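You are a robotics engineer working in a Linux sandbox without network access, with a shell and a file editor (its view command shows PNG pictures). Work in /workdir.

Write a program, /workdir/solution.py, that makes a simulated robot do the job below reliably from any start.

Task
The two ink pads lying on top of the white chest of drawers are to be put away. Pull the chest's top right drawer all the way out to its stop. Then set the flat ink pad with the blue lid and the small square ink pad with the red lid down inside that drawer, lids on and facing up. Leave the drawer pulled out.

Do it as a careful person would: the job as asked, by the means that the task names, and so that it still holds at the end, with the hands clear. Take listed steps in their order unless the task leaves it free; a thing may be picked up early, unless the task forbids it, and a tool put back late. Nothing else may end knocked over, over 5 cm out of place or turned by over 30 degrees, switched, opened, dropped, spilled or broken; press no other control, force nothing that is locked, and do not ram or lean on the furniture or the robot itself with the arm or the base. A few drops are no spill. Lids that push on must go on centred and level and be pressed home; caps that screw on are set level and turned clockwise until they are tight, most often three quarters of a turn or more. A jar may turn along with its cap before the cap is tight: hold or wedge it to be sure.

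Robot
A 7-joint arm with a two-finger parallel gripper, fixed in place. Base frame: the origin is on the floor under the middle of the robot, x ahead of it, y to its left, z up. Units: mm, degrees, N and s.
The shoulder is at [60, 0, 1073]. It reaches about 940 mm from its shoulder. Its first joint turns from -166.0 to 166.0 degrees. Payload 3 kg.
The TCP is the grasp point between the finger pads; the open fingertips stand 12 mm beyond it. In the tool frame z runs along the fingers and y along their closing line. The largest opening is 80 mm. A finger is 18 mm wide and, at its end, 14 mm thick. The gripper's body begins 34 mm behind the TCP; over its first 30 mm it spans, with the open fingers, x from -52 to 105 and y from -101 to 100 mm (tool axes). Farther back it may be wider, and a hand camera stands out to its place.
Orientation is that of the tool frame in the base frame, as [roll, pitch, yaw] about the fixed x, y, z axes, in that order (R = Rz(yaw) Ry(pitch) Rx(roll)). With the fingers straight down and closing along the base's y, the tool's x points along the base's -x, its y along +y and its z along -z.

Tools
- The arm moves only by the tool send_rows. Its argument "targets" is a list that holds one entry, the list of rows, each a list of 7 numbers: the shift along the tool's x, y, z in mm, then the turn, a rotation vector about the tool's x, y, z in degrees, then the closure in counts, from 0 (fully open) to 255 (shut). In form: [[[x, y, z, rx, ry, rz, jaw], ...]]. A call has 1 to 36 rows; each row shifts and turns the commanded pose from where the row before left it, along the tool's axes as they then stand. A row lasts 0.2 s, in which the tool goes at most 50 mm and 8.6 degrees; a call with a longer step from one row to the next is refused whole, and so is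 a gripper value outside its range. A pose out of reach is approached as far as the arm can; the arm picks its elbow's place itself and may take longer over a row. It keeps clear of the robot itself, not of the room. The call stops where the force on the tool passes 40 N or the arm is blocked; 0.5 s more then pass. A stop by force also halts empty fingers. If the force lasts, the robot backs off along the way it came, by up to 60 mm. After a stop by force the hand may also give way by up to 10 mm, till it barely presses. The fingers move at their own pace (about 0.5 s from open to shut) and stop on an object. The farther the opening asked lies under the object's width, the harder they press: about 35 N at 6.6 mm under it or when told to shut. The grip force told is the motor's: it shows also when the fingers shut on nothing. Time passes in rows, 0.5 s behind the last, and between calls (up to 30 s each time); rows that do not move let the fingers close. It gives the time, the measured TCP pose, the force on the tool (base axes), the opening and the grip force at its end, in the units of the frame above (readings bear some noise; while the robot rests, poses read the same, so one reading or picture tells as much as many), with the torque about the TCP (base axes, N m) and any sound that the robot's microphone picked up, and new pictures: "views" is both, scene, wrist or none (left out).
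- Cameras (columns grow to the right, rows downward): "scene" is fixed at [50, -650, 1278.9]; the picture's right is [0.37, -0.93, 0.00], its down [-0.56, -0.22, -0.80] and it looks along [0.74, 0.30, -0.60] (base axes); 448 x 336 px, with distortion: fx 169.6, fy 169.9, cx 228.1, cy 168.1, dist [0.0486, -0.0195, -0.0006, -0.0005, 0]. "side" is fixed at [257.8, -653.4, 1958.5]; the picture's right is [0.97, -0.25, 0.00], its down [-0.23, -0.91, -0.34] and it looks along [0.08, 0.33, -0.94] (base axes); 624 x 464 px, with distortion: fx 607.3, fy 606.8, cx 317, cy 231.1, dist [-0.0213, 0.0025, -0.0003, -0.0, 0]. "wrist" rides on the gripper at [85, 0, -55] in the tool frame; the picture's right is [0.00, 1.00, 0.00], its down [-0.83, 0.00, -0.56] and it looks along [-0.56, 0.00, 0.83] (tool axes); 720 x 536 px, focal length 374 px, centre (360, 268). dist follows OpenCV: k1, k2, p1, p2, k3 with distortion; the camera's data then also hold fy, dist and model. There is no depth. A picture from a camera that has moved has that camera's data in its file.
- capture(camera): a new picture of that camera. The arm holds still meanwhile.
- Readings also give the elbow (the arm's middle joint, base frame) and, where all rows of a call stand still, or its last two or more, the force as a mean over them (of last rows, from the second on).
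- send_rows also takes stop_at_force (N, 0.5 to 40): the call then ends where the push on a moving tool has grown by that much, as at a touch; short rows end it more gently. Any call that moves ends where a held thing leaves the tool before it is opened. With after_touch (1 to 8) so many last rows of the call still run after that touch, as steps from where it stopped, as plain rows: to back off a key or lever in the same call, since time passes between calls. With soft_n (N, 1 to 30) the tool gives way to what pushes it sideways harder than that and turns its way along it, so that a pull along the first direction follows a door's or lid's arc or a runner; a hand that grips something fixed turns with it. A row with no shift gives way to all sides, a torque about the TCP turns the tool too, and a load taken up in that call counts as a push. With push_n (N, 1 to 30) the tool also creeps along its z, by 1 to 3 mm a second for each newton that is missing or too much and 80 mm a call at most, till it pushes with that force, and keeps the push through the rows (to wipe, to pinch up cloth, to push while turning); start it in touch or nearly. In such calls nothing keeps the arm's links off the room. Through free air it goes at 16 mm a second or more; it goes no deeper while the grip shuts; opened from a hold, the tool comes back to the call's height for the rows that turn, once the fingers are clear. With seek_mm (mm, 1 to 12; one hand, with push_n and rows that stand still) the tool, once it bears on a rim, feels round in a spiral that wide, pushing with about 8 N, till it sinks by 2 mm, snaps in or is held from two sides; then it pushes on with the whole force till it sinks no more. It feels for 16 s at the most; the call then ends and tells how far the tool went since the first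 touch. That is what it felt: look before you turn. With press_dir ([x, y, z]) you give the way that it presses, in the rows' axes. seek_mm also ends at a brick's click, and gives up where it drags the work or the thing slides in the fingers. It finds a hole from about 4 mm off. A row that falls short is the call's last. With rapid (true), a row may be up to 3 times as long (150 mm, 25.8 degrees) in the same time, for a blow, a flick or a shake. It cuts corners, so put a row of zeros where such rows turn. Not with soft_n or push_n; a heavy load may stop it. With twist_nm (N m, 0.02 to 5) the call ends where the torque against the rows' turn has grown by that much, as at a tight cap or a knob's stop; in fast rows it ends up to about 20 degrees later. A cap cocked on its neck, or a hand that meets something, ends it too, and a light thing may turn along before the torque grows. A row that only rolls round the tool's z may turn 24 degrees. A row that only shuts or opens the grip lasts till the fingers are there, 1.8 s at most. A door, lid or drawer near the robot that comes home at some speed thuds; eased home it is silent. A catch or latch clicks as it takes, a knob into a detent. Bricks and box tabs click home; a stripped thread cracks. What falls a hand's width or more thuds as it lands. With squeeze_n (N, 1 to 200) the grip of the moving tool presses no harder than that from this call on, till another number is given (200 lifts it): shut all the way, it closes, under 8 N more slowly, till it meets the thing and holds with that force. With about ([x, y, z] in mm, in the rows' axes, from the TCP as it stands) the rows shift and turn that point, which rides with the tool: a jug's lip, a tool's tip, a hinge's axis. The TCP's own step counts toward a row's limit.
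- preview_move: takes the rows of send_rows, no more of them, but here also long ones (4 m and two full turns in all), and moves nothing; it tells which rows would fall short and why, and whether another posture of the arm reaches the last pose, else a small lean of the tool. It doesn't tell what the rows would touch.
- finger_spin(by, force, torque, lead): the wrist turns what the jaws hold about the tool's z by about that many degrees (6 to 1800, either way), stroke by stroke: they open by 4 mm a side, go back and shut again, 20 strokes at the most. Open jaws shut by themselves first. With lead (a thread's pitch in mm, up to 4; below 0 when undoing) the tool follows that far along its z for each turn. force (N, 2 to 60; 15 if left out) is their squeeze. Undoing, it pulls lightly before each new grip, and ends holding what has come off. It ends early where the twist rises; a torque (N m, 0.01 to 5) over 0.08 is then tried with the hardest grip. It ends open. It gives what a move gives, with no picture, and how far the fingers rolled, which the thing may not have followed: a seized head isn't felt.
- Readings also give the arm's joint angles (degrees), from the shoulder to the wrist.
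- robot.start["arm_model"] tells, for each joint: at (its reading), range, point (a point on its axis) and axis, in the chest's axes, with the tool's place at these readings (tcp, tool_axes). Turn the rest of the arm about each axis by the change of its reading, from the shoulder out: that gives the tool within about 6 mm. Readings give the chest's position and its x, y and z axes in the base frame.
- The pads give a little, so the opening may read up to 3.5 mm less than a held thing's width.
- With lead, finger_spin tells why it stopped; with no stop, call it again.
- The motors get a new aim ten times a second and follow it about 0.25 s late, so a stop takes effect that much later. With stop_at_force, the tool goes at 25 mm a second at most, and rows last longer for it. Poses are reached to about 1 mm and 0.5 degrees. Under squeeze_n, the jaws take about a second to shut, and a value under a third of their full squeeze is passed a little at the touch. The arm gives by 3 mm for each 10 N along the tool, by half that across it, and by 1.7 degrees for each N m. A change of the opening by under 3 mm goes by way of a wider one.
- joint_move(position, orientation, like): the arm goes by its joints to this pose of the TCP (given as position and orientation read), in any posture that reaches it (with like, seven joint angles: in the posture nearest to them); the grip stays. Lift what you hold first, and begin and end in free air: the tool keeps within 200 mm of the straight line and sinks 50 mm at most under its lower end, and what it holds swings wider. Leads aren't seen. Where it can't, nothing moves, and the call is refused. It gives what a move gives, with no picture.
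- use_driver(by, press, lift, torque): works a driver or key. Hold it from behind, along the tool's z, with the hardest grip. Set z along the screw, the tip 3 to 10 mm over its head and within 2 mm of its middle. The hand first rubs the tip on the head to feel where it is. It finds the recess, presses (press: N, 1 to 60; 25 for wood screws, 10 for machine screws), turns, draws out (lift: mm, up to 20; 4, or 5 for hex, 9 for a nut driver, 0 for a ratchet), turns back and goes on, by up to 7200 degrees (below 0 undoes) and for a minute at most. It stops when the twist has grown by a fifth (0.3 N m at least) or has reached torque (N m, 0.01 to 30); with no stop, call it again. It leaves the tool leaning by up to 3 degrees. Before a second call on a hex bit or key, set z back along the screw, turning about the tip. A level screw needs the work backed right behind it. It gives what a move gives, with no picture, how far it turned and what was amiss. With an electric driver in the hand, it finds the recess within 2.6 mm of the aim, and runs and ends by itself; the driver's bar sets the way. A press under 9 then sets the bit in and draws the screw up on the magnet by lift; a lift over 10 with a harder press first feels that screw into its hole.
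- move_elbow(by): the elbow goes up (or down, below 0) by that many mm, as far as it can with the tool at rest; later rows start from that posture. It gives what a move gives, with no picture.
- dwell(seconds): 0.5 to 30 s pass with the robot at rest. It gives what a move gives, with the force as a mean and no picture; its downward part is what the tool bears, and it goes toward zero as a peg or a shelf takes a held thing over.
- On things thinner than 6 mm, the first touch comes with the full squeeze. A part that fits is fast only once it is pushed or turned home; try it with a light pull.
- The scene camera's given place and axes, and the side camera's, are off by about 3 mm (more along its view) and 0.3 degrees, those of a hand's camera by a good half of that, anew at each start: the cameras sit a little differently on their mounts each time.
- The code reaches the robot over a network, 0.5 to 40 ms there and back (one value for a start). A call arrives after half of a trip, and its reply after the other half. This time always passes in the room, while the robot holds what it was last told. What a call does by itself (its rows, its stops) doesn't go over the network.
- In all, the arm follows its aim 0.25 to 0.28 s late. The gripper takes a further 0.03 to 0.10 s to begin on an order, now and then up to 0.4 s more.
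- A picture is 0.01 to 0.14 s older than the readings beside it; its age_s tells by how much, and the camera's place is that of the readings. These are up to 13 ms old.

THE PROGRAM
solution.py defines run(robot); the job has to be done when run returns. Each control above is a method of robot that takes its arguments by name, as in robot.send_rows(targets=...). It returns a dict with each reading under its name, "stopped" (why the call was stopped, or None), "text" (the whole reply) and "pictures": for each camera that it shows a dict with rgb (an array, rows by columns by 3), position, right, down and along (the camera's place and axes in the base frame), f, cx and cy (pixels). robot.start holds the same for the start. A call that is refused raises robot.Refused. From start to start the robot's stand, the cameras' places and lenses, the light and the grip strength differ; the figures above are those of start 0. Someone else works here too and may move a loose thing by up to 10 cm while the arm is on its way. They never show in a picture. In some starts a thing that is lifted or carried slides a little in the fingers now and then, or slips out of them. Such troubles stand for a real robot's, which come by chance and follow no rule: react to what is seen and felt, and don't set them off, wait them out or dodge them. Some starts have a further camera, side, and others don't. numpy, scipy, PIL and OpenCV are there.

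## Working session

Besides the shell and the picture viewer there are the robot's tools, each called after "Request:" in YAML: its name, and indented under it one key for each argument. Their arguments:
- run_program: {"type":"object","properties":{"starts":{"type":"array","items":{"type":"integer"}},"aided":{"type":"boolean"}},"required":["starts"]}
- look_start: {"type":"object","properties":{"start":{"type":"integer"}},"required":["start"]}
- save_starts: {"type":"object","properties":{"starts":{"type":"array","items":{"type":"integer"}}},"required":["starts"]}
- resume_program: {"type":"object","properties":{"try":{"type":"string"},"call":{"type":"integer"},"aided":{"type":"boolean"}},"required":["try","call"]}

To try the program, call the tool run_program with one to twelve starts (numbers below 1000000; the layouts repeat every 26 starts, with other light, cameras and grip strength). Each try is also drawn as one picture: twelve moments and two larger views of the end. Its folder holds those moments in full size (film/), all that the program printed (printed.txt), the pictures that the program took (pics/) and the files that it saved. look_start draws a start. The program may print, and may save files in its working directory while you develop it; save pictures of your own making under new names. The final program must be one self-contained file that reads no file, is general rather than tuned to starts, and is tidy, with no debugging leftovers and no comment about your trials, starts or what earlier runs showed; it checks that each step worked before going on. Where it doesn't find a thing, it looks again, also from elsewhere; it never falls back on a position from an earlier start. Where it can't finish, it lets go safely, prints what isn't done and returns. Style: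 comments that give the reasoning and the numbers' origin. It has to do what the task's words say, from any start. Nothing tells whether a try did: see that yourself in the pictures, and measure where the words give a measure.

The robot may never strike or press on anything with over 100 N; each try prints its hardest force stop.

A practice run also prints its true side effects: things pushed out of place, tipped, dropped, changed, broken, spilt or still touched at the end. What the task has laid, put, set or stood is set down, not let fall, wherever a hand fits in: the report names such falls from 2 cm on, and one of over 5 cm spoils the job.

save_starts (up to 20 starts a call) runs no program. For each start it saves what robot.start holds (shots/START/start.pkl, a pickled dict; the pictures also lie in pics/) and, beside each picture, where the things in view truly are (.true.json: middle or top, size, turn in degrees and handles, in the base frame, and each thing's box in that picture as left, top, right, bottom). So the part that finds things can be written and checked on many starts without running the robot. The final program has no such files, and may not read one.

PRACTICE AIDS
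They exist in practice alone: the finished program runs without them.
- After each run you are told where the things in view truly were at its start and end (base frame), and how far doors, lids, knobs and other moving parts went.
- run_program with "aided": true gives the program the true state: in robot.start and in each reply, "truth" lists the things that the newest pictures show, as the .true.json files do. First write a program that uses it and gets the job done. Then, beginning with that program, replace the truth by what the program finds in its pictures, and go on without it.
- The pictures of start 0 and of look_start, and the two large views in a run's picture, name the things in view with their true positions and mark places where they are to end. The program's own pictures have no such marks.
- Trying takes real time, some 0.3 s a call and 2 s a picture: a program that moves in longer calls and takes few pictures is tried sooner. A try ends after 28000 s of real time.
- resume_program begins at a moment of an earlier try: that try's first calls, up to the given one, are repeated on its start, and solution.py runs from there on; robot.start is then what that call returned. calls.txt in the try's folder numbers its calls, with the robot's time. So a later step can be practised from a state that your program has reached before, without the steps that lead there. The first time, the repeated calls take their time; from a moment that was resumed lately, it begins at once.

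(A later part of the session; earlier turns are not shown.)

View /workdir/dev/m_wrist_0.png

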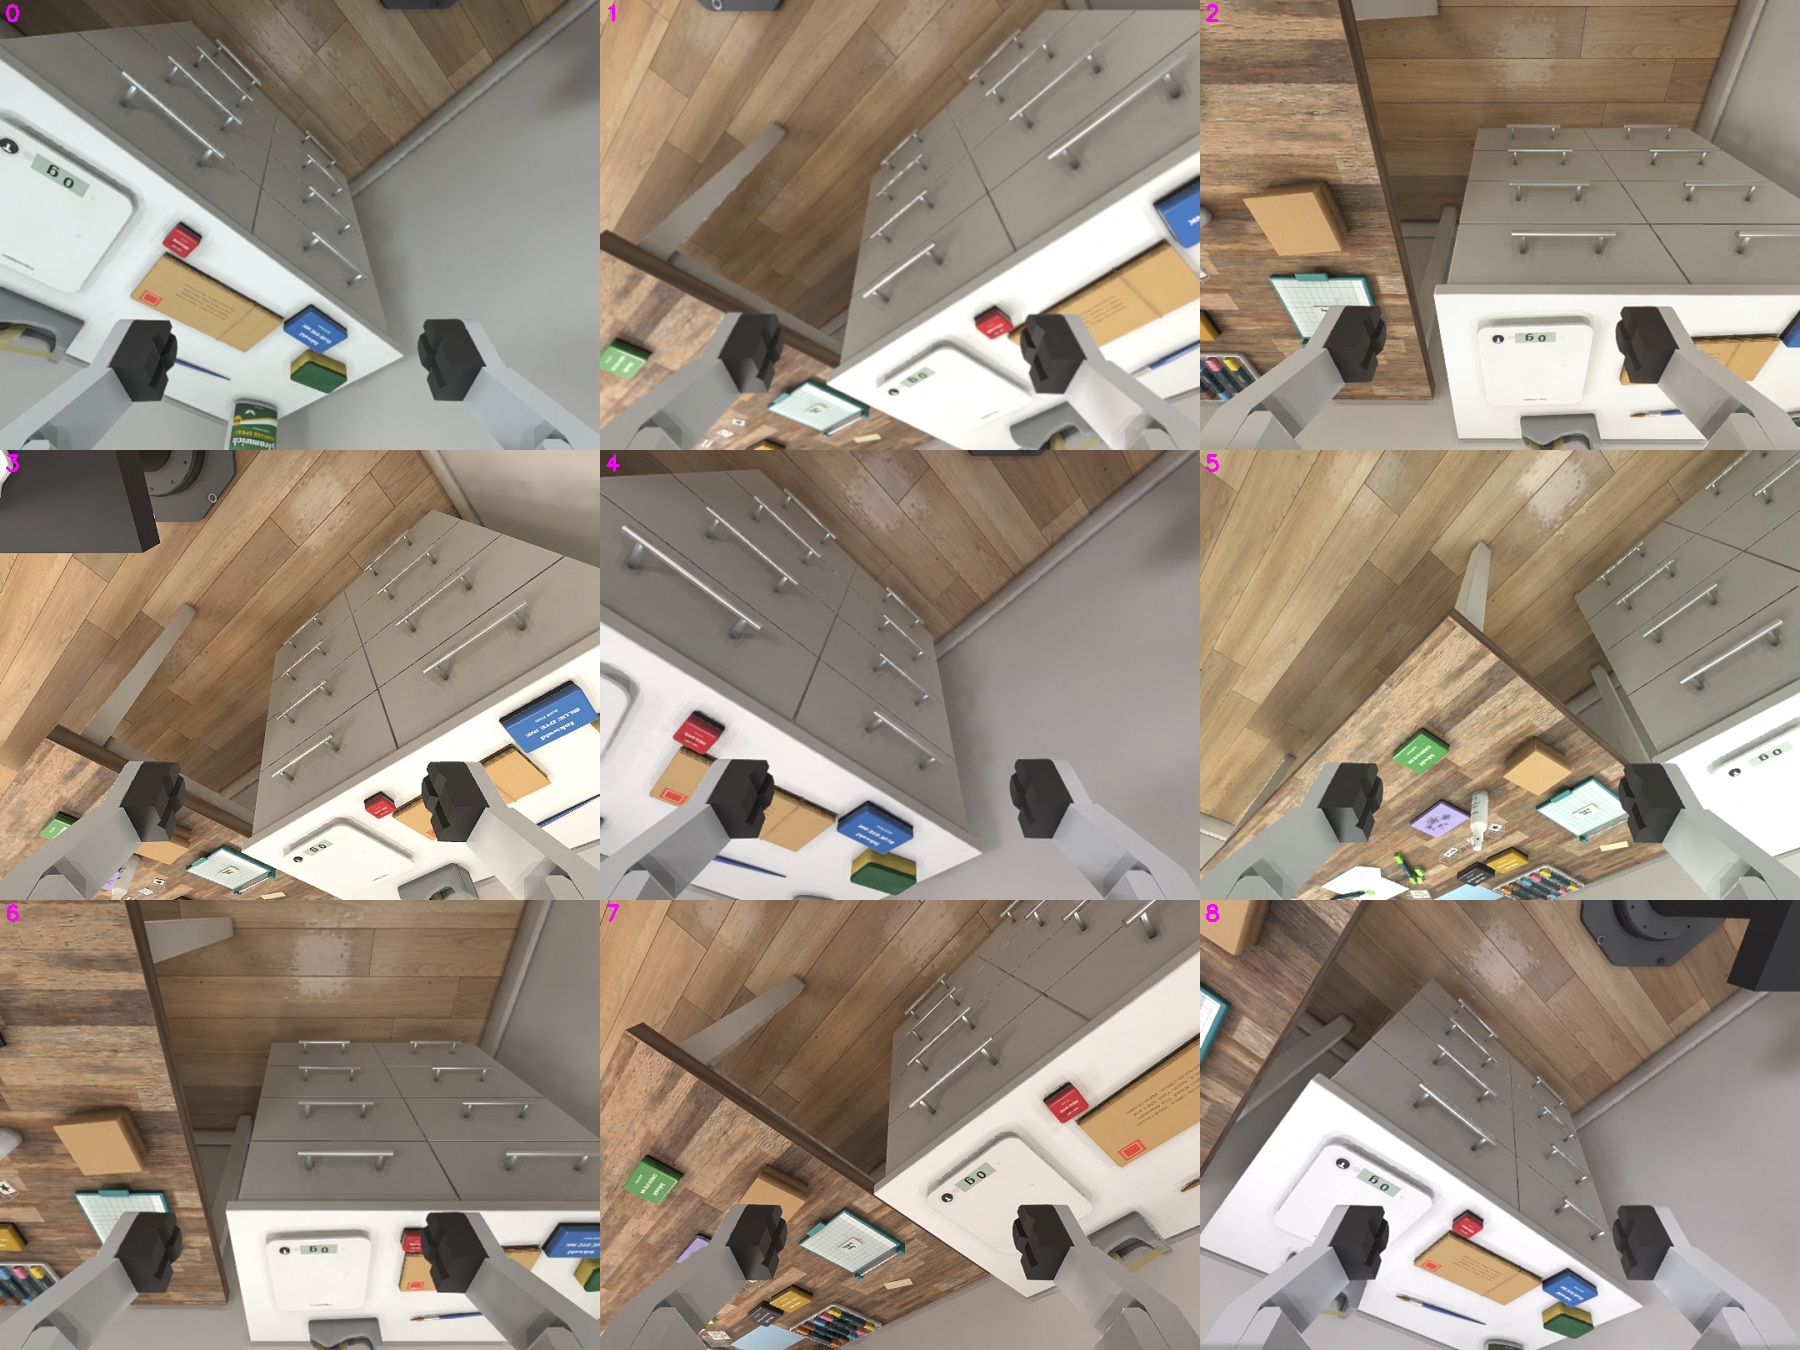

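View /workdir/dev/m_scene_0.png

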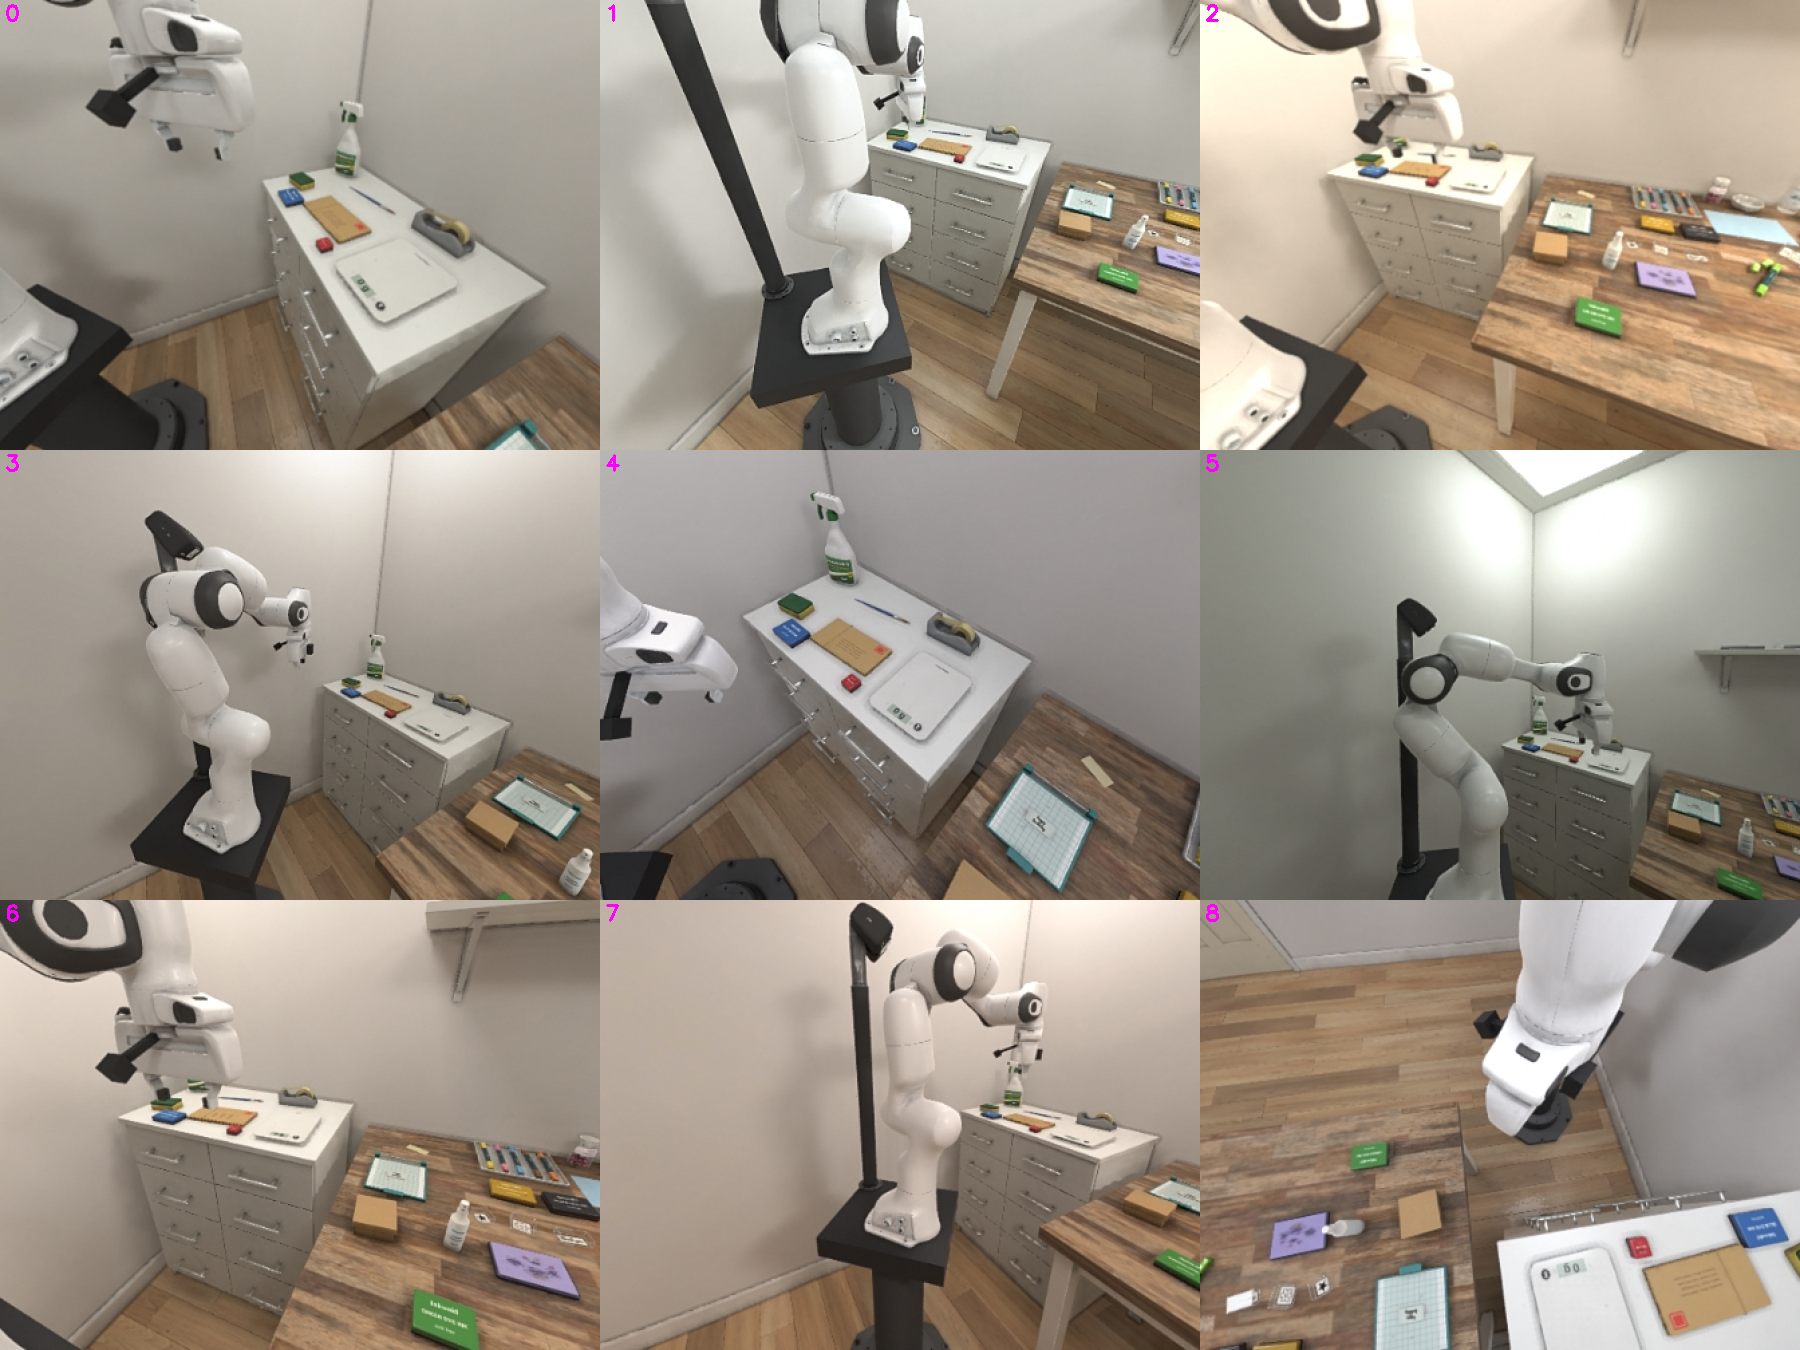

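View /workdir/dev/m_side_0.png

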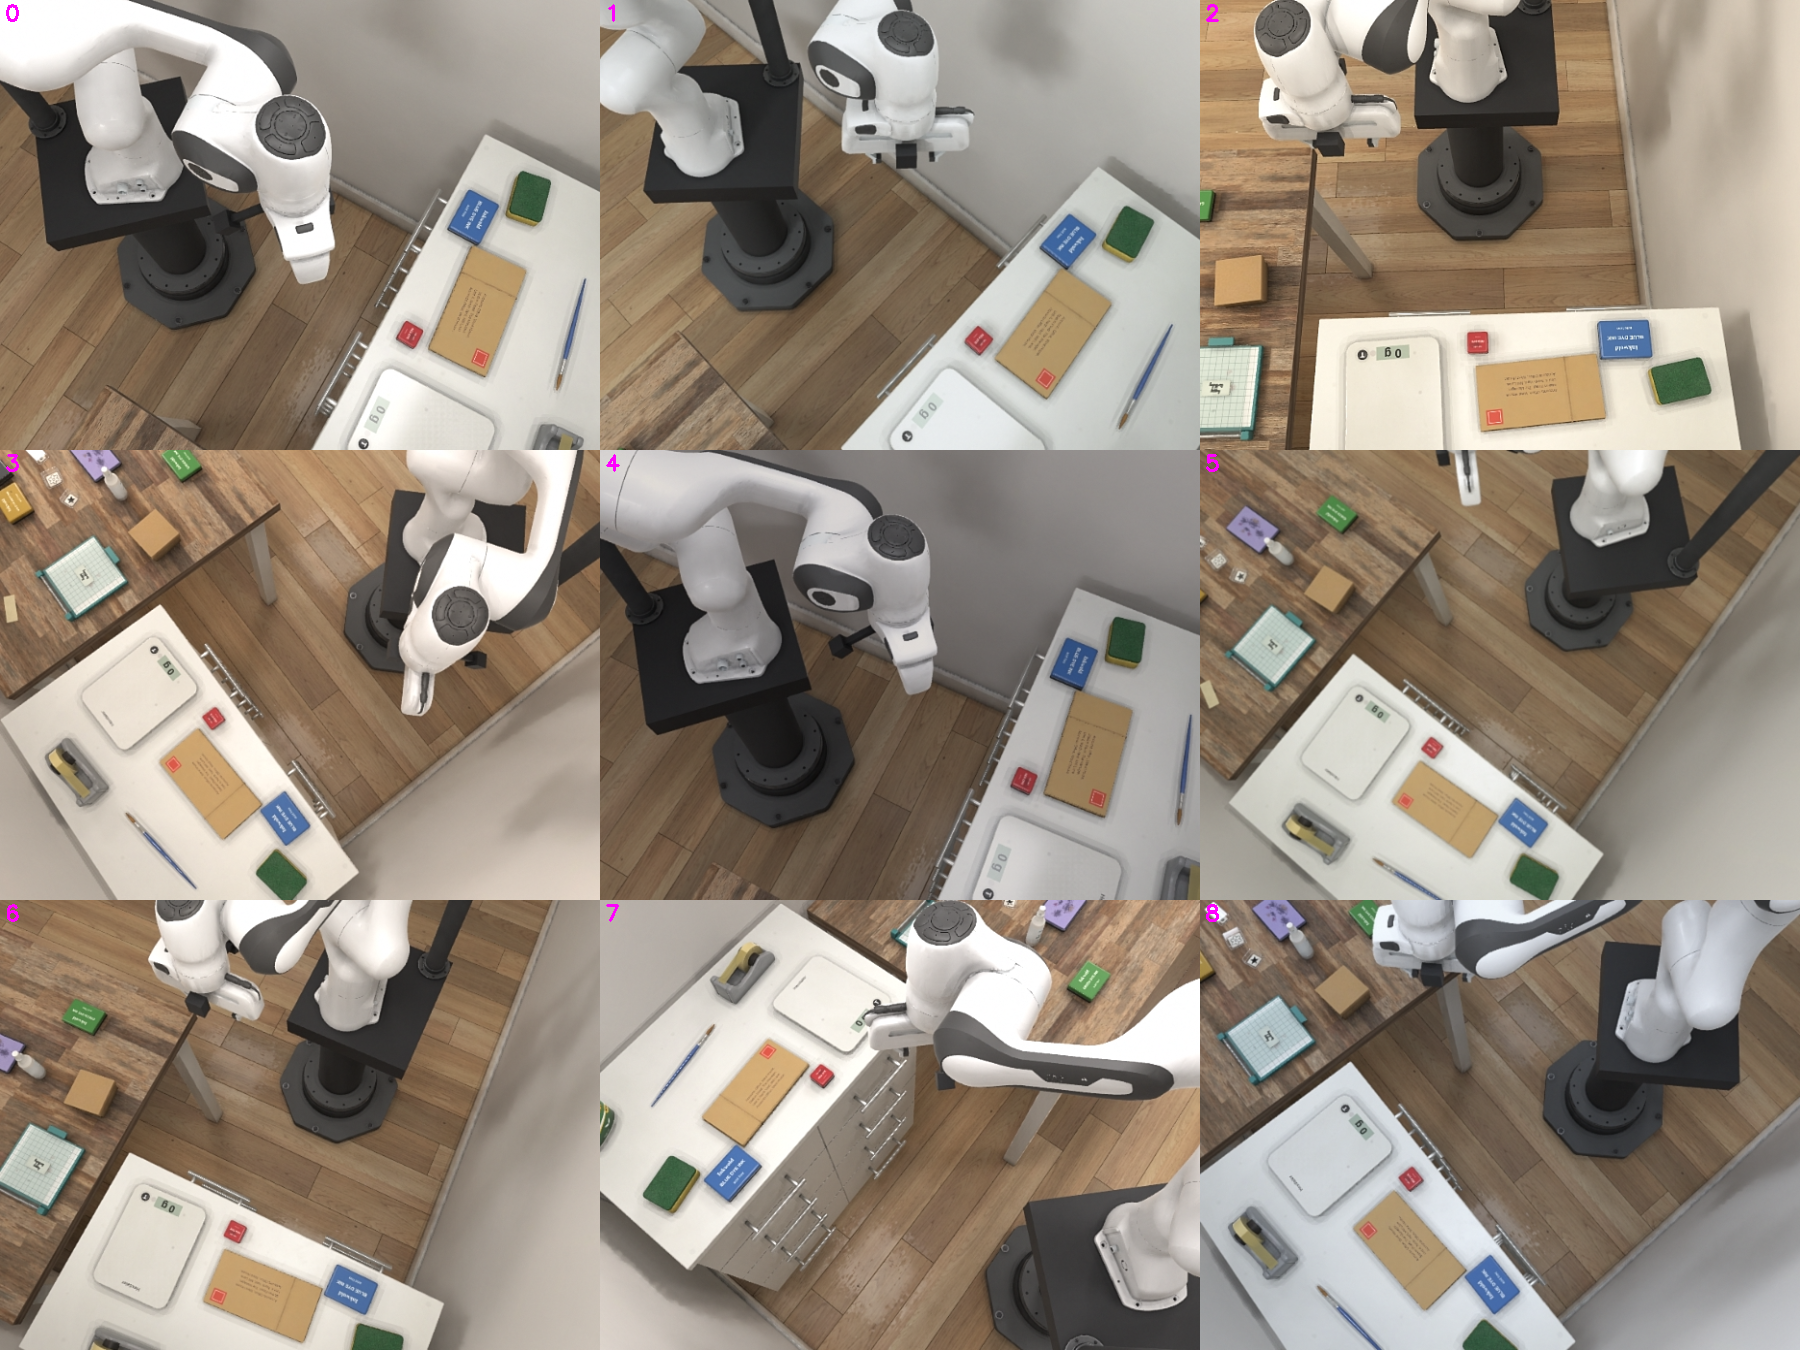

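```bash
cd /workdir; cat > dev/truth.py <<'E'
import json,glob,numpy as np
def truth(i):
    T={}
    for f in sorted(glob.glob(f'/workdir/shots/{i}/pics/*.true.json')):
        for t in json.load(open(f))['things']:
            T.setdefault(t['name'],t)
    return T
if __name__=='__main__':
  names=set()
  for i in range(40):
    T=truth(i); names|=set(T)
    d=T.get('top right craft chest drawer')
    if d is None: print(i,'no drawer',list(T)); continue
    n=np.array(d['axis']); n/=np.linalg.norm(n); h=np.array(d['handles'][0]); r=np.array([-n[1],n[0],0])
    s=f"{i:2d} h={h} ang={np.degrees(np.arctan2(n[1],n[0])):.0f} c={((np.array(d['centre'])-h)@n):.0f},{d['centre'][2]-h[2]:.0f} trav={d['shut_open'][1]} now={d['now']}"
    for k in ['blue ink pad','red ink cube']:
        if k in T:
            t=T[k]; c=np.array(t['centre'])-h
            s+=f" | {k[:3]} n={c@n:.0f} r={c@r:.0f} z={t['foot_top_z']} yaw={(t['yaw']-np.degrees(np.arctan2(n[1],n[0]))+180)%360-180:.0f} {t['size']}"
    print(s)
  print(names)
E
python3 dev/truth.py
```

```text
 0 h=[ 357. -547.  751.] ang=135 c=-188,-16 trav=343.0 now=0.0 | blu n=-83 r=-375 z=[860.0, 875.0] yaw=90 [94.0, 68.0, 15.0] | red n=-81 r=-105 z=[860.0, 875.0] yaw=90 [38.0, 38.0, 15.0]
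 1 h=[582. 463. 751.] ang=-135 c=-188,-16 trav=343.0 now=0.0 | blu n=-83 r=-375 z=[860.0, 875.0] yaw=90 [94.0, 68.0, 15.0] | red n=-81 r=-104 z=[860.0, 875.0] yaw=90 [38.0, 38.0, 15.0]
 2 h=[639. -84. 751.] ang=180 c=-188,-16 trav=343.0 now=0.0 | blu n=-84 r=-374 z=[860.0, 875.0] yaw=90 [94.0, 68.0, 15.0]
 3 h=[546. 428. 751.] ang=-135 c=-188,-16 trav=343.0 now=0.0 | blu n=-84 r=-374 z=[860.0, 875.0] yaw=90 [94.0, 68.0, 15.0] | red n=-81 r=-104 z=[860.0, 875.0] yaw=90 [38.0, 38.0, 15.0]
 4 h=[ 357. -547.  751.] ang=135 c=-188,-16 trav=343.0 now=0.0 | blu n=-83 r=-375 z=[860.0, 875.0] yaw=90 [94.0, 68.0, 15.0] | red n=-81 r=-105 z=[860.0, 875.0] yaw=90 [38.0, 38.0, 15.0]
 5 h=[582. 463. 751.] ang=-135 c=-188,-16 trav=343.0 now=0.0
 6 h=[639. -84. 751.] ang=180 c=-188,-16 trav=343.0 now=0.0 | blu n=-83 r=-374 z=[860.0, 875.0] yaw=90 [94.0, 68.0, 15.0] | red n=-81 r=-104 z=[860.0, 875.0] yaw=90 [38.0, 38.0, 15.0]
 7 h=[476. 499. 751.] ang=-135 c=-188,-16 trav=343.0 now=0.0 | blu n=-83 r=-374 z=[860.0, 875.0] yaw=90 [94.0, 68.0, 15.0] | red n=-81 r=-103 z=[860.0, 875.0] yaw=90 [38.0, 38.0, 15.0]
 8 h=[ 357. -547.  751.] ang=135 c=-188,-16 trav=343.0 now=0.0 | blu n=-83 r=-375 z=[860.0, 875.0] yaw=90 [94.0, 68.0, 15.0] | red n=-81 r=-105 z=[860.0, 875.0] yaw=90 [38.0, 38.0, 15.0]
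 9 h=[582. 463. 751.] ang=-135 c=-188,-16 trav=343.0 now=0.0 | blu n=-83 r=-375 z=[860.0, 875.0] yaw=90 [94.0, 68.0, 15.0] | red n=-81 r=-105 z=[860.0, 875.0] yaw=90 [38.0, 38.0, 15.0]
10 h=[639. -84. 751.] ang=180 c=-188,-16 trav=343.0 now=0.0 | blu n=-83 r=-374 z=[860.0, 875.0] yaw=90 [94.0, 68.0, 15.0] | red n=-81 r=-104 z=[860.0, 875.0] yaw=90 [38.0, 38.0, 15.0]
11 h=[547. 428. 751.] ang=-135 c=-188,-16 trav=343.0 now=0.0 | blu n=-83 r=-375 z=[860.0, 875.0] yaw=90 [94.0, 68.0, 15.0] | red n=-81 r=-105 z=[860.0, 875.0] yaw=90 [38.0, 38.0, 15.0]
12 h=[ 357. -547.  751.] ang=135 c=-188,-16 trav=343.0 now=0.0 | blu n=-83 r=-375 z=[860.0, 875.0] yaw=90 [94.0, 68.0, 15.0] | red n=-81 r=-105 z=[860.0, 875.0] yaw=90 [38.0, 38.0, 15.0]
13 h=[582. 463. 751.] ang=-135 c=-188,-16 trav=343.0 now=0.0 | red n=-81 r=-104 z=[860.0, 875.0] yaw=90 [38.0, 38.0, 15.0]
14 h=[617. 428. 751.] ang=-135 c=-188,-16 trav=343.0 now=0.0 | blu n=-83 r=-375 z=[860.0, 875.0] yaw=90 [94.0, 68.0, 15.0] | red n=-81 r=-104 z=[860.0, 875.0] yaw=90 [38.0, 38.0, 15.0]
15 h=[547. 428. 751.] ang=-135 c=-188,-16 trav=343.0 now=0.0 | blu n=-83 r=-375 z=[860.0, 875.0] yaw=90 [94.0, 68.0, 15.0] | red n=-81 r=-105 z=[860.0, 875.0] yaw=90 [38.0, 38.0, 15.0]
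16 h=[ 357. -547.  751.] ang=135 c=-188,-16 trav=343.0 now=0.0 | blu n=-83 r=-375 z=[860.0, 875.0] yaw=90 [94.0, 68.0, 15.0] | red n=-81 r=-105 z=[860.0, 875.0] yaw=90 [38.0, 38.0, 15.0]
17 h=[582. 463. 751.] ang=-135 c=-188,-16 trav=343.0 now=0.0 | red n=-81 r=-104 z=[860.0, 875.0] yaw=90 [38.0, 38.0, 15.0]
18 h=[639. -84. 751.] ang=180 c=-188,-16 trav=343.0 now=0.0 | blu n=-84 r=-374 z=[860.0, 875.0] yaw=90 [94.0, 68.0, 15.0]
19 h=[546. 428. 751.] ang=-135 c=-188,-16 trav=343.0 now=0.0 | blu n=-84 r=-374 z=[860.0, 875.0] yaw=90 [94.0, 68.0, 15.0] | red n=-81 r=-104 z=[860.0, 875.0] yaw=90 [38.0, 38.0, 15.0]
20 h=[ 357. -547.  751.] ang=135 c=-188,-16 trav=343.0 now=0.0 | blu n=-83 r=-375 z=[860.0, 875.0] yaw=90 [94.0, 68.0, 15.0] | red n=-81 r=-105 z=[860.0, 875.0] yaw=90 [38.0, 38.0, 15.0]
21 h=[582. 463. 751.] ang=-135 c=-188,-16 trav=343.0 now=0.0 | blu n=-83 r=-375 z=[860.0, 875.0] yaw=90 [94.0, 68.0, 15.0] | red n=-81 r=-104 z=[860.0, 875.0] yaw=90 [38.0, 38.0, 15.0]
22 h=[639. -84. 751.] ang=180 c=-188,-16 trav=343.0 now=0.0 | blu n=-83 r=-374 z=[860.0, 875.0] yaw=90 [94.0, 68.0, 15.0] | red n=-81 r=-104 z=[860.0, 875.0] yaw=90 [38.0, 38.0, 15.0]
23 h=[547. 428. 751.] ang=-135 c=-188,-16 trav=343.0 now=0.0 | blu n=-83 r=-375 z=[860.0, 875.0] yaw=90 [94.0, 68.0, 15.0] | red n=-81 r=-105 z=[860.0, 875.0] yaw=90 [38.0, 38.0, 15.0]
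24 h=[582. 463. 751.] ang=-135 c=-188,-16 trav=343.0 now=0.0 | blu n=-83 r=-375 z=[860.0, 875.0] yaw=90 [94.0, 68.0, 15.0] | red n=-81 r=-104 z=[860.0, 875.0] yaw=90 [38.0, 38.0, 15.0]
25 h=[617. 428. 751.] ang=-135 c=-188,-16 trav=343.0 now=0.0 | blu n=-84 r=-374 z=[860.0, 875.0] yaw=90 [94.0, 68.0, 15.0]
26 h=[ 357. -547.  751.] ang=135 c=-188,-16 trav=343.0 now=0.0 | blu n=-83 r=-375 z=[860.0, 875.0] yaw=90 [94.0, 68.0, 15.0] | red n=-81 r=-105 z=[860.0, 875.0] yaw=90 [38.0, 38.0, 15.0]
27 h=[582. 463. 751.] ang=-135 c=-188,-16 trav=343.0 now=0.0 | blu n=-83 r=-375 z=[860.0, 875.0] yaw=90 [94.0, 68.0, 15.0] | red n=-81 r=-104 z=[860.0, 875.0] yaw=90 [38.0, 38.0, 15.0]
28 h=[639. -84. 751.] ang=180 c=-188,-16 trav=343.0 now=0.0 | blu n=-83 r=-374 z=[860.0, 875.0] yaw=90 [94.0, 68.0, 15.0] | red n=-81 r=-104 z=[860.0, 875.0] yaw=90 [38.0, 38.0, 15.0]
29 h=[547. 428. 751.] ang=-135 c=-188,-16 trav=343.0 now=0.0 | blu n=-83 r=-375 z=[860.0, 875.0] yaw=90 [94.0, 68.0, 15.0] | red n=-81 r=-105 z=[860.0, 875.0] yaw=90 [38.0, 38.0, 15.0]
30 h=[ 357. -547.  751.] ang=135 c=-188,-16 trav=343.0 now=0.0 | blu n=-83 r=-375 z=[860.0, 875.0] yaw=90 [94.0, 68.0, 15.0] | red n=-81 r=-105 z=[860.0, 875.0] yaw=90 [38.0, 38.0, 15.0]
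31 h=[582. 463. 751.] ang=-135 c=-188,-16 trav=343.0 now=0.0 | blu n=-83 r=-375 z=[860.0, 875.0] yaw=90 [94.0, 68.0, 15.0] | red n=-81 r=-104 z=[860.0, 875.0] yaw=90 [38.0, 38.0, 15.0]
32 h=[639. -84. 751.] ang=180 c=-188,-16 trav=343.0 now=0.0 | blu n=-84 r=-374 z=[860.0, 875.0] yaw=90 [94.0, 68.0, 15.0] | red n=-81 r=-104 z=[860.0, 875.0] yaw=90 [38.0, 38.0, 15.0]
33 h=[476. 499. 751.] ang=-135 c=-188,-16 trav=343.0 now=0.0 | blu n=-83 r=-374 z=[860.0, 875.0] yaw=90 [94.0, 68.0, 15.0] | red n=-81 r=-105 z=[860.0, 875.0] yaw=90 [38.0, 38.0, 15.0]
34 h=[ 357. -547.  751.] ang=135 c=-188,-16 trav=343.0 now=0.0 | blu n=-83 r=-375 z=[860.0, 875.0] yaw=90 [94.0, 68.0, 15.0] | red n=-81 r=-105 z=[860.0, 875.0] yaw=90 [38.0, 38.0, 15.0]
35 h=[582. 463. 751.] ang=-135 c=-188,-16 trav=343.0 now=0.0 | blu n=-83 r=-375 z=[860.0, 875.0] yaw=90 [94.0, 68.0, 15.0]
36 h=[639. -84. 751.] ang=180 c=-188,-16 trav=343.0 now=0.0 | blu n=-84 r=-374 z=[860.0, 875.0] yaw=90 [94.0, 68.0, 15.0] | red n=-81 r=-104 z=[860.0, 875.0] yaw=90 [38.0, 38.0, 15.0]
37 h=[547. 428. 751.] ang=-135 c=-188,-16 trav=343.0 now=0.0 | blu n=-83 r=-375 z=[860.0, 875.0] yaw=90 [94.0, 68.0, 15.0] | red n=-81 r=-105 z=[860.0, 875.0] yaw=90 [38.0, 38.0, 15.0]
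38 h=[ 357. -547.  751.] ang=135 c=-188,-16 trav=343.0 now=0.0 | blu n=-83 r=-375 z=[860.0, 875.0] yaw=90 [94.0, 68.0, 15.0] | red n=-81 r=-105 z=[860.0, 875.0] yaw=90 [38.0, 38.0, 15.0]
39 h=[582. 463. 751.] ang=-135 c=-188,-16 trav=343.0 now=0.0 | blu n=-83 r=-375 z=[860.0, 875.0] yaw=90 [94.0, 68.0, 15.0] | red n=-81 r=-104 z=[860.0, 875.0] yaw=90 [38.0, 38.0, 15.0]
{'red ink cube lid', 'kitchen scale tare button', 'top right craft chest drawer', 'red ink cube', 'gift box', 'bundle of envelopes', 'gift box lid', 'blue ink pad lid', 'blue ink pad', 'kitchen scale'}
```

```bash
cd /workdir; cat > dev/kin.py <<'E'
import numpy as np,pickle
from scipy.spatial.transform import Rotation as Rot
s=pickle.load(open('/workdir/shots/0/start.pkl','rb'))
M=s['arm_model']; C=np.array(s['chest position'])
AT=np.array(M['at']);AX=np.array(M['axis']);AX/=np.linalg.norm(AX,axis=1)[:,None];PT=np.array(M['point'])+C;RG=np.array(M['range'])
TCP=np.array(M['tcp'])+C; TR=Rot.from_matrix(np.array(M['tool_axes']).T).as_matrix()
def rod(a,t):
    K=np.array([[0,-a[2],a[1]],[a[2],0,-a[0]],[-a[1],a[0],0]]);return np.eye(3)+np.sin(t)*K+(1-np.cos(t))*K@K
def fk(q):
    R=np.eye(3);t=np.zeros(3);ax=[];pt=[]
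    for i in range(7):
        ax.append(R@AX[i]);pt.append(R@PT[i]+t)
        Q=rod(AX[i],np.radians(q[i]-AT[i]))
        t=t+R@(PT[i]-Q@PT[i]);R=R@Q
    return R@TCP+t,R@TR,np.array(ax),np.array(pt)
def ik(p,R,q,it=60,null=0.3):
    q=np.array(q,float);mid=RG.mean(1);half=(RG[:,1]-RG[:,0])/2
    for k in range(it):
        P,Q,ax,pt=fk(q)
        e=np.r_[(p-P)/300,Rot.from_matrix(R@Q.T).as_rotvec()]
        J=np.vstack([np.cross(ax,P-pt).T/300,ax.T])
        Ji=J.T@np.linalg.inv(J@J.T+1e-3*np.eye(6))
        d=Ji@e
        if k<it-8: d+=(np.eye(7)-Ji@J)@(-null*((q-mid)/half)**5)
        d*=min(1,0.3/np.abs(d).max()) if np.abs(d).max()>0 else 1
        q=np.clip(q+np.degrees(d),RG[:,0],RG[:,1])
    P,Q,_,_=fk(q)
    return q,np.linalg.norm(p-P)+300*Rot.from_matrix(R@Q.T).magnitude()
def margin(q): return np.minimum(q-RG[:,0],RG[:,1]-q).min()
LAY={'A':([357,-547,751],135),'B':([582,463,751],-135),'C':([639,-84,751],180),'D':([546,428,751],-135),'E':([476,499,751],-135),'F':([617,428,751],-135)}
def frame(L):
    h,a=LAY[L];a=np.radians(a);n=np.array([np.cos(a),np.sin(a),0]);return np.array(h,float),n,np.array([-n[1],n[0],0])
def grip(n,r,al,ps,sg):
    al,ps=np.radians([al,ps]);up=np.array([0,0,1.])
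    y=(np.cos(al)*up-np.sin(al)*n)*sg;d=-np.cos(al)*n-np.sin(al)*up
    z=np.cos(ps)*d-np.sin(ps)*r   # ps>0: comes from the right
    return np.c_[np.cross(y,z),y,z]
if __name__=='__main__':
    for i in (1,3,31):
        t=pickle.load(open(f'/workdir/shots/{i}/start.pkl','rb'));P,Q,_,pt=fk(t['joint angles']);print(P,t['position'],t['joint angles'],pt[3],t['elbow'])
    np.set_printoptions(precision=0,suppress=True,linewidth=200)
    rng=np.random.default_rng(0)
    for L in 'CB':
      h,n,r=frame(L)
      for al,ps in [(20,0),(20,30),(10,45),(20,-30)]:
        for sg in (1,-1):
            R=grip(n,r,al,ps,sg);best=[]
            for k in range(8):
                q0=np.array([np.degrees(np.arctan2(h[1],h[0]))+rng.uniform(-40,40),10,rng.uniform(-40,40),130,rng.uniform(-150,150),60,rng.uniform(-150,60)])
                q,e=ik(h,R,q0)
                if e>2: continue
                qs=[q]
                for d in (50,100,150):
                    q,e=ik(h+d*n,R,q,30); qs.append(q)
                    if e>2:break
                else: best.append((min(map(margin,qs)),qs))
            best.sort(key=lambda b:-b[0])
            print(L,al,ps,sg,'cam r=%.1f'%(R[:,0]@r),[(round(b[0]),b[1][0],b[1][-1]) for b in best[:1]])
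E
python3 dev/kin.py
```

```text
[ 305.91771182  468.89061134 1089.50807362] [306.0, 468.7, 1088.9] [60.4, -3.9, 1.9, 120.4, 0.1, 63.5, 62.2] [  87.60466573   54.28810307 1394.01037953] [86.5, 53.5, 1393.2]
[ 148.06570536  428.23667956 1123.16120031] [147.7, 428.2, 1122.9] [77.5, -21.3, 0.8, 133.3, 0.3, 68.0, 78.1] [  50.62881792  -36.70304109 1397.50632455] [51.4, -40.2, 1396.3]
[  -3.95948613  432.25529391 1106.24330824] [-4.4, 431.5, 1105.6] [48.7, -29.7, 43.8, 134.5, 21.5, 69.2, 80.6] [ -52.12261466  -40.99240248 1377.11305214] [-52.2, -39.5, 1380.7]
C 20 0 1 cam r=-1.0 [(3, array([ -62.,   56.,   43.,  126.,  161.,   48., -123.]), array([ -85.,   55.,   45.,  150.,  148.,   56., -130.]))]
C 20 0 -1 cam r=1.0 []
C 20 30 1 cam r=-0.9 [(32, array([-59.,  55.,  38., 120., 110.,  40., -79.]), array([-76.,  47.,  38., 142., 106.,  47., -90.]))]
C 20 30 -1 cam r=0.9 [(25, array([-74.,  69.,  54., 118., 102.,  24.,  94.]), array([-92.,  60.,  50., 141., 101.,  32.,  86.]))]
C 10 45 1 cam r=-0.7 [(39, array([-38.,  51.,  12., 114., 100.,  71., -70.]), array([-55.,  45.,  16., 135.,  91.,  72., -83.]))]
C 10 45 -1 cam r=0.7 [(10, array([-52.,  56.,  27., 114.,  92.,  60., 109.]), array([-62.,  47.,  22., 136.,  88.,  67.,  98.]))]
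C 20 -30 1 cam r=-0.9 [(26, array([  43.,   54.,  -39.,  123., -138.,   44.,  -83.]), array([  64.,   55.,  -44.,  147., -134.,   50.,  -66.]))]
C 20 -30 -1 cam r=0.9 [(19, array([  15.,   43.,  -14.,  126., -143.,   58.,   80.]), array([  13.,   35.,   -8.,  151., -145.,   75.,   87.]))]
B 20 0 1 cam r=-1.0 []
B 20 0 -1 cam r=1.0 []
B 20 30 1 cam r=-0.9 [(41, array([  9.,  58.,  28.,  99., 116.,  40., -68.]), array([-16.,  54.,  41., 127., 117.,  41., -88.]))]
B 20 30 -1 cam r=0.9 [(5, array([-10.,  94.,  45.,  82., -96., -28., -73.]), array([ -37.,   92.,   45.,  127.,  -63.,  -26., -130.]))]
B 10 45 1 cam r=-0.7 [(39, array([ 18.,  60.,  12.,  94., 105.,  64., -61.]), array([ -5.,  52.,  26., 122.,  98.,  62., -77.]))]
B 10 45 -1 cam r=0.7 [(2, array([  3.,  66.,  31.,  94.,  92.,  52., 117.]), array([-16.,  58.,  37., 122.,  91.,  52., 102.]))]
B 20 -30 1 cam r=-0.9 [(32, array([  80.,   61.,  -36.,  100., -126.,   34.,  -99.]), array([  92.,   50.,  -36.,  129., -132.,   48.,  -87.]))]
B 20 -30 -1 cam r=0.9 [(26, array([  62.,   53.,  -15.,  102., -133.,   46.,   69.]), array([  62.,   40.,   -9.,  132., -138.,   63.,   79.]))]
```

```bash
cd /workdir; cat > dev/base.py <<'E'
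import numpy as np, cv2
from scipy.spatial.transform import Rotation as Rot
UP=np.array([0,0,1.])
def unit(v): v=np.asarray(v,float); return v/np.linalg.norm(v)
class Arm:
    def __init__(s,robot):
        s.robot=robot; s.last=robot.start; s.jaw=0
    @property
    def p(s): return np.array(s.last['position'],float)
    @property
    def R(s): return Rot.from_euler('xyz',s.last['orientation'],degrees=True).as_matrix()
    def rows(s,way,step=40,turn=8):
        p,R=s.p,s.R; out=[]
        for P,Q in way:
            Q=R if Q is None else Q
            rv=Rot.from_matrix(R.T@Q).as_rotvec(degrees=True)
            k=max(1,int(np.ceil(max(np.linalg.norm(P-p)/step,np.linalg.norm(rv)/turn))))
            d=(P-p)/k; dR=Rot.from_rotvec(rv/k,degrees=True).as_matrix()
            for i in range(k):
                out.append([*map(float,R.T@d),*map(float,rv/k),s.jaw]); R=R@dR
            p=P
        return out
    def go(s,way,step=40,turn=8,views=None,**kw):
        rows=s.rows(way,step,turn)
        for i in range(0,len(rows),36):
            k=dict(kw)
            if views and i+36>=len(rows): k['views']=views
            s.last=s.robot.send_rows(targets=[rows[i:i+36]],**k)
            if s.last['stopped']: break
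        s.log('go',np.round(s.p-way[-1][0],1))
        return s.last
    def grip(s,jaw,n=1,**kw):
        s.jaw=jaw; s.last=s.robot.send_rows(targets=[[[0,0,0,0,0,0,jaw]]*n],**kw); s.log('grip'); return s.last
    def log(s,*a):
        l=s.last; print(*a,'t',l['time'],'p',l['position'],'F',l['force'],'T',l['torque'],'op',l['opening'],l['finger_force'],'q',l['joint angles'],l['stopped'] or '')
def down(x,tilt=0):
    """tool x along horizontal x; tilt>0 swings the fingers toward +x"""
    x=unit(x);z=-UP;y=np.cross(z,x);t=np.radians(tilt)
    z2=np.cos(t)*z+np.sin(t)*x
    return np.c_[np.cross(y,z2),y,z2]
def sidegrip(n,r,al,ps):
    al,ps=np.radians([al,ps])
    y=np.cos(al)*UP-np.sin(al)*n;d=-np.cos(al)*n-np.sin(al)*UP
    z=np.cos(ps)*d-np.sin(ps)*r
    return np.c_[np.cross(y,z),y,z]
def truthframe(robot):
    T={t['name']:t for t in (robot.start['truth'] if isinstance(robot.start['truth'],list) else robot.start['truth']['things'])}
    d=T['top right craft chest drawer'];n=unit(d['axis']);h=np.array(d['handles'][0],float)-n*d['now']
    return h,n,np.cross(UP,n)
E
cat dev/base.py > solution.py; cat >> solution.py <<'E'
def run(robot):
    print(robot.start['truth'])
    h,n,r=truthframe(robot); A=Arm(robot)
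    W=lambda a,b,z: h+a*n+b*r+(z-h[2])*UP
    A.go([(W(150,-150,1200),down(n,0))],views='both'); print(A.last['text']); print(A.last.keys())
    A.go([(W(120,-200,1200),down(n,15))],views='wrist')
    A.go([(W(120,0,1100),down(n,0))],views='wrist')
    A.go([(W(120,0,950),down(n,0))],views='wrist')
    A.go([(W(130,0,820),down(n,-10))],views='wrist')
    A.go([(W(130,0,950),down(n,0))])
    R=sidegrip(n,r,12,35)
    rows=A.rows([(W(110,30,900),R),(h-80*R[:,2],R),(h,R),(h+150*n,R),(h+343*n,R)],step=400,turn=40)
    print(robot.preview_move(targets=[rows]))
    A.go([(W(110,30,900),R)],views='both')
    A.go([(h-90*R[:,2],R)],views='both',step=20)
    robot.capture(camera='side')
E
```

```text
(no output)
```

Request:
run_program:
  starts: [2]
  aided: true

```text
start 2: the program ran to its end; ended at 15 s after 10 calls; force stops 0; side effects: chest drawer8 was not taken as far as it goes; picture: runs/003_start2/film.png
truly, at the start (base frame, mm): top right craft chest drawer middle [827.0, -84.0, 735.0], slid to 0.0 (shut 0.0, open 343.0); blue ink pad middle [723.0, 290.0, 867.0], turned -90.0 degrees; kitchen scale tare button middle [737.0, -190.0, 879.0], slid to -0.0 (shut 0.0, open 2.0); gift box lid middle [575.0, -460.0, 816.0], turned -84.0 degrees; red ink cube lid middle [720.0, 20.0, 874.0], turned -90.0 degrees; gift box middle [575.0, -460.0, 800.0], turned -84.0 degrees
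truly, at the end (base frame, mm): top right craft chest drawer middle [827.0, -84.0, 735.0], slid to 0.0 (shut 0.0, open 343.0); blue ink pad middle [723.0, 290.0, 867.0], turned -90.0 degrees; kitchen scale tare button middle [737.0, -190.0, 879.0], slid to -0.0 (shut 0.0, open 2.0); red ink cube lid middle [720.0, 20.0, 874.0], turned -90.0 degrees; kitchen scale middle [820.0, -130.0, 869.0], turned -87.0 degrees; gift box middle [575.0, -460.0, 800.0], turned -84.0 degrees; gift box lid middle [575.0, -460.0, 816.0], turned -84.0 degrees; second right craft chest drawer middle [827.0, -84.0, 557.0], slid to 0.0 (shut 0.0, open 343.0); bundle of envelopes middle [810.0, 130.0, 867.0], turned -86.0 degrees; stamp press lid middle [779.0, -490.0, 797.0], turned to -0.0 degrees (shut 0.0, open 178.0); stamp press middle [788.0, -490.0, 792.0], turned -90.0 degrees
truly, parts that move: top right craft chest drawer slides from 0 (shut) to 343 (open) mm: 0 at the start, 0 to 0 on the way, 0 at the end; kitchen scale tare button slides from 0 (shut) to 2 (open) mm: -0 at the start, -0 to -0 on the way, -0 at the end; second right craft chest drawer slides from 0 (shut) to 343 (open) mm: 0 at the start, 0 to 0 on the way, 0 at the end; stamp press lid turns from 0 (shut) to 178 (open) degrees: -0 at the start, -0 to -0 on the way, -0 at the end
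-83.7, 818.4] F [-0.2, 0.1, 1.0] T [-0.03, -0.02, -0.03] op 80.0 0.1 q [-15.9, 14.5, 5.4, 150.8, 3.7, 5.1, -14.7] 
go [-1.6  0.5  0.9] t 9.3 p [507.4, -83.5, 950.9] F [0.6, 0.1, 0.0] T [0.07, 0.03, -0.01] op 80.0 0.1 q [-14.9, -5.2, 4.3, 144.6, 0.9, 40.4, -11.2] 
{'stopped': None, 'text': "would fall short: row 7 (row 7: the arm would meet the robot's body; short by 3.0 mm and 0.0 degrees; no clear posture reaches the last pose from here; it does with the tool turned by [-8.0, 12.0, 2.0] degrees about the base axes)", 'would fall short': "row 7 (row 7: the arm would meet the robot's body; short by 3.0 mm and 0.0 degrees; no clear posture reaches the last pose from here; it does with the tool turned by [-8.0, 12.0, 2.0] degrees about the base axes)", 'truth': [{'name': 'top right craft chest drawer', 'centre': [827.0, -84.0, 735.0], 'handles': [[639.0, -84.0, 751.0]], 'moves': 'slides', 'axis': [-1.0, 0.0, 0.0], 'now': 0.0, 'shut_open': [0.0, 343.0]}, {'name': 'blue ink pad', 'centre': [723.0, 290.0, 867.0], 'size': [94.0, 68.0, 15.0], 'yaw': -90.0, 'tilt': 0, 'foot_top_z': [860.0, 875.0]}, {'name': 'red ink cube lid', 'centre': [720.0, 20.0, 874.0], 'size': [38.0, 38.0, 12.0], 'yaw': -90.0, 'tilt': 0, 'foot_top_z': [868.0, 880.0]}, {'name': 'kitchen scale tare button', 'centre': [737.0, -190.0, 879.0], 'handles': [[737.0, -190.0, 881.0]], 'moves': 'slides', 'axis': [0.0, 0.0, -1.0], 'now': -0.0, 'shut_open': [0.0, 2.0]}, {'name': 'kitchen scale', 'centre': [820.0, -130.0, 869.0], 'size': [170.0, 220.0, 18.0], 'yaw': -87.0, 'tilt': 0, 'foot_top_z': [860.0, 878.0]}, {'name': 'bundle of envelopes', 'centre': [810.0, 130.0, 867.0], 'size': [224.0, 114.0, 14.0], 'yaw': -86.0, 'tilt': 0, 'foot_top_z': [860.0, 874.0]}, {'name': 'gift box lid', 'centre': [575.0, -460.0, 816.0],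 'size': [93.0, 93.0, 16.0], 'yaw': -84.0, 'tilt': 0, 'foot_top_z': [808.0, 824.0]}, {'name': 'gift box', 'centre': [575.0, -460.0, 800.0], 'size': [85.0, 85.0, 40.0], 'yaw': -84.0, 'tilt': 0, 'foot_top_z': [780.0, 820.0]}, {'name': 'blue ink pad lid', 'centre': [723.0, 290.0, 874.0], 'size': [94.0, 68.0, 12.0], 'yaw': -90.0, 'tilt': 0, 'foot_top_z': [868.0, 880.0]}], 'pictures': {}}
go [-0.1 -0.5  0.5] t 12.5 p [528.9, -114.5, 900.5] F [0.5, -0.3, -0.5] T [0.01, -0.01, 0.0] op 80.0 0.0 q [-29.3, 15.0, -4.7, 146.8, 107.2, 75.3, -65.2] 
go [ 0.1  0.8 -0.4] t 14.8 p [567.0, -134.8, 765.9] F [-0.3, 0.2, -0.1] T [-0.03, -0.01, -0.04] op 80.0 0.1 q [-30.2, 42.3, -3.8, 128.5, 109.7, 79.6, -73.3]
```

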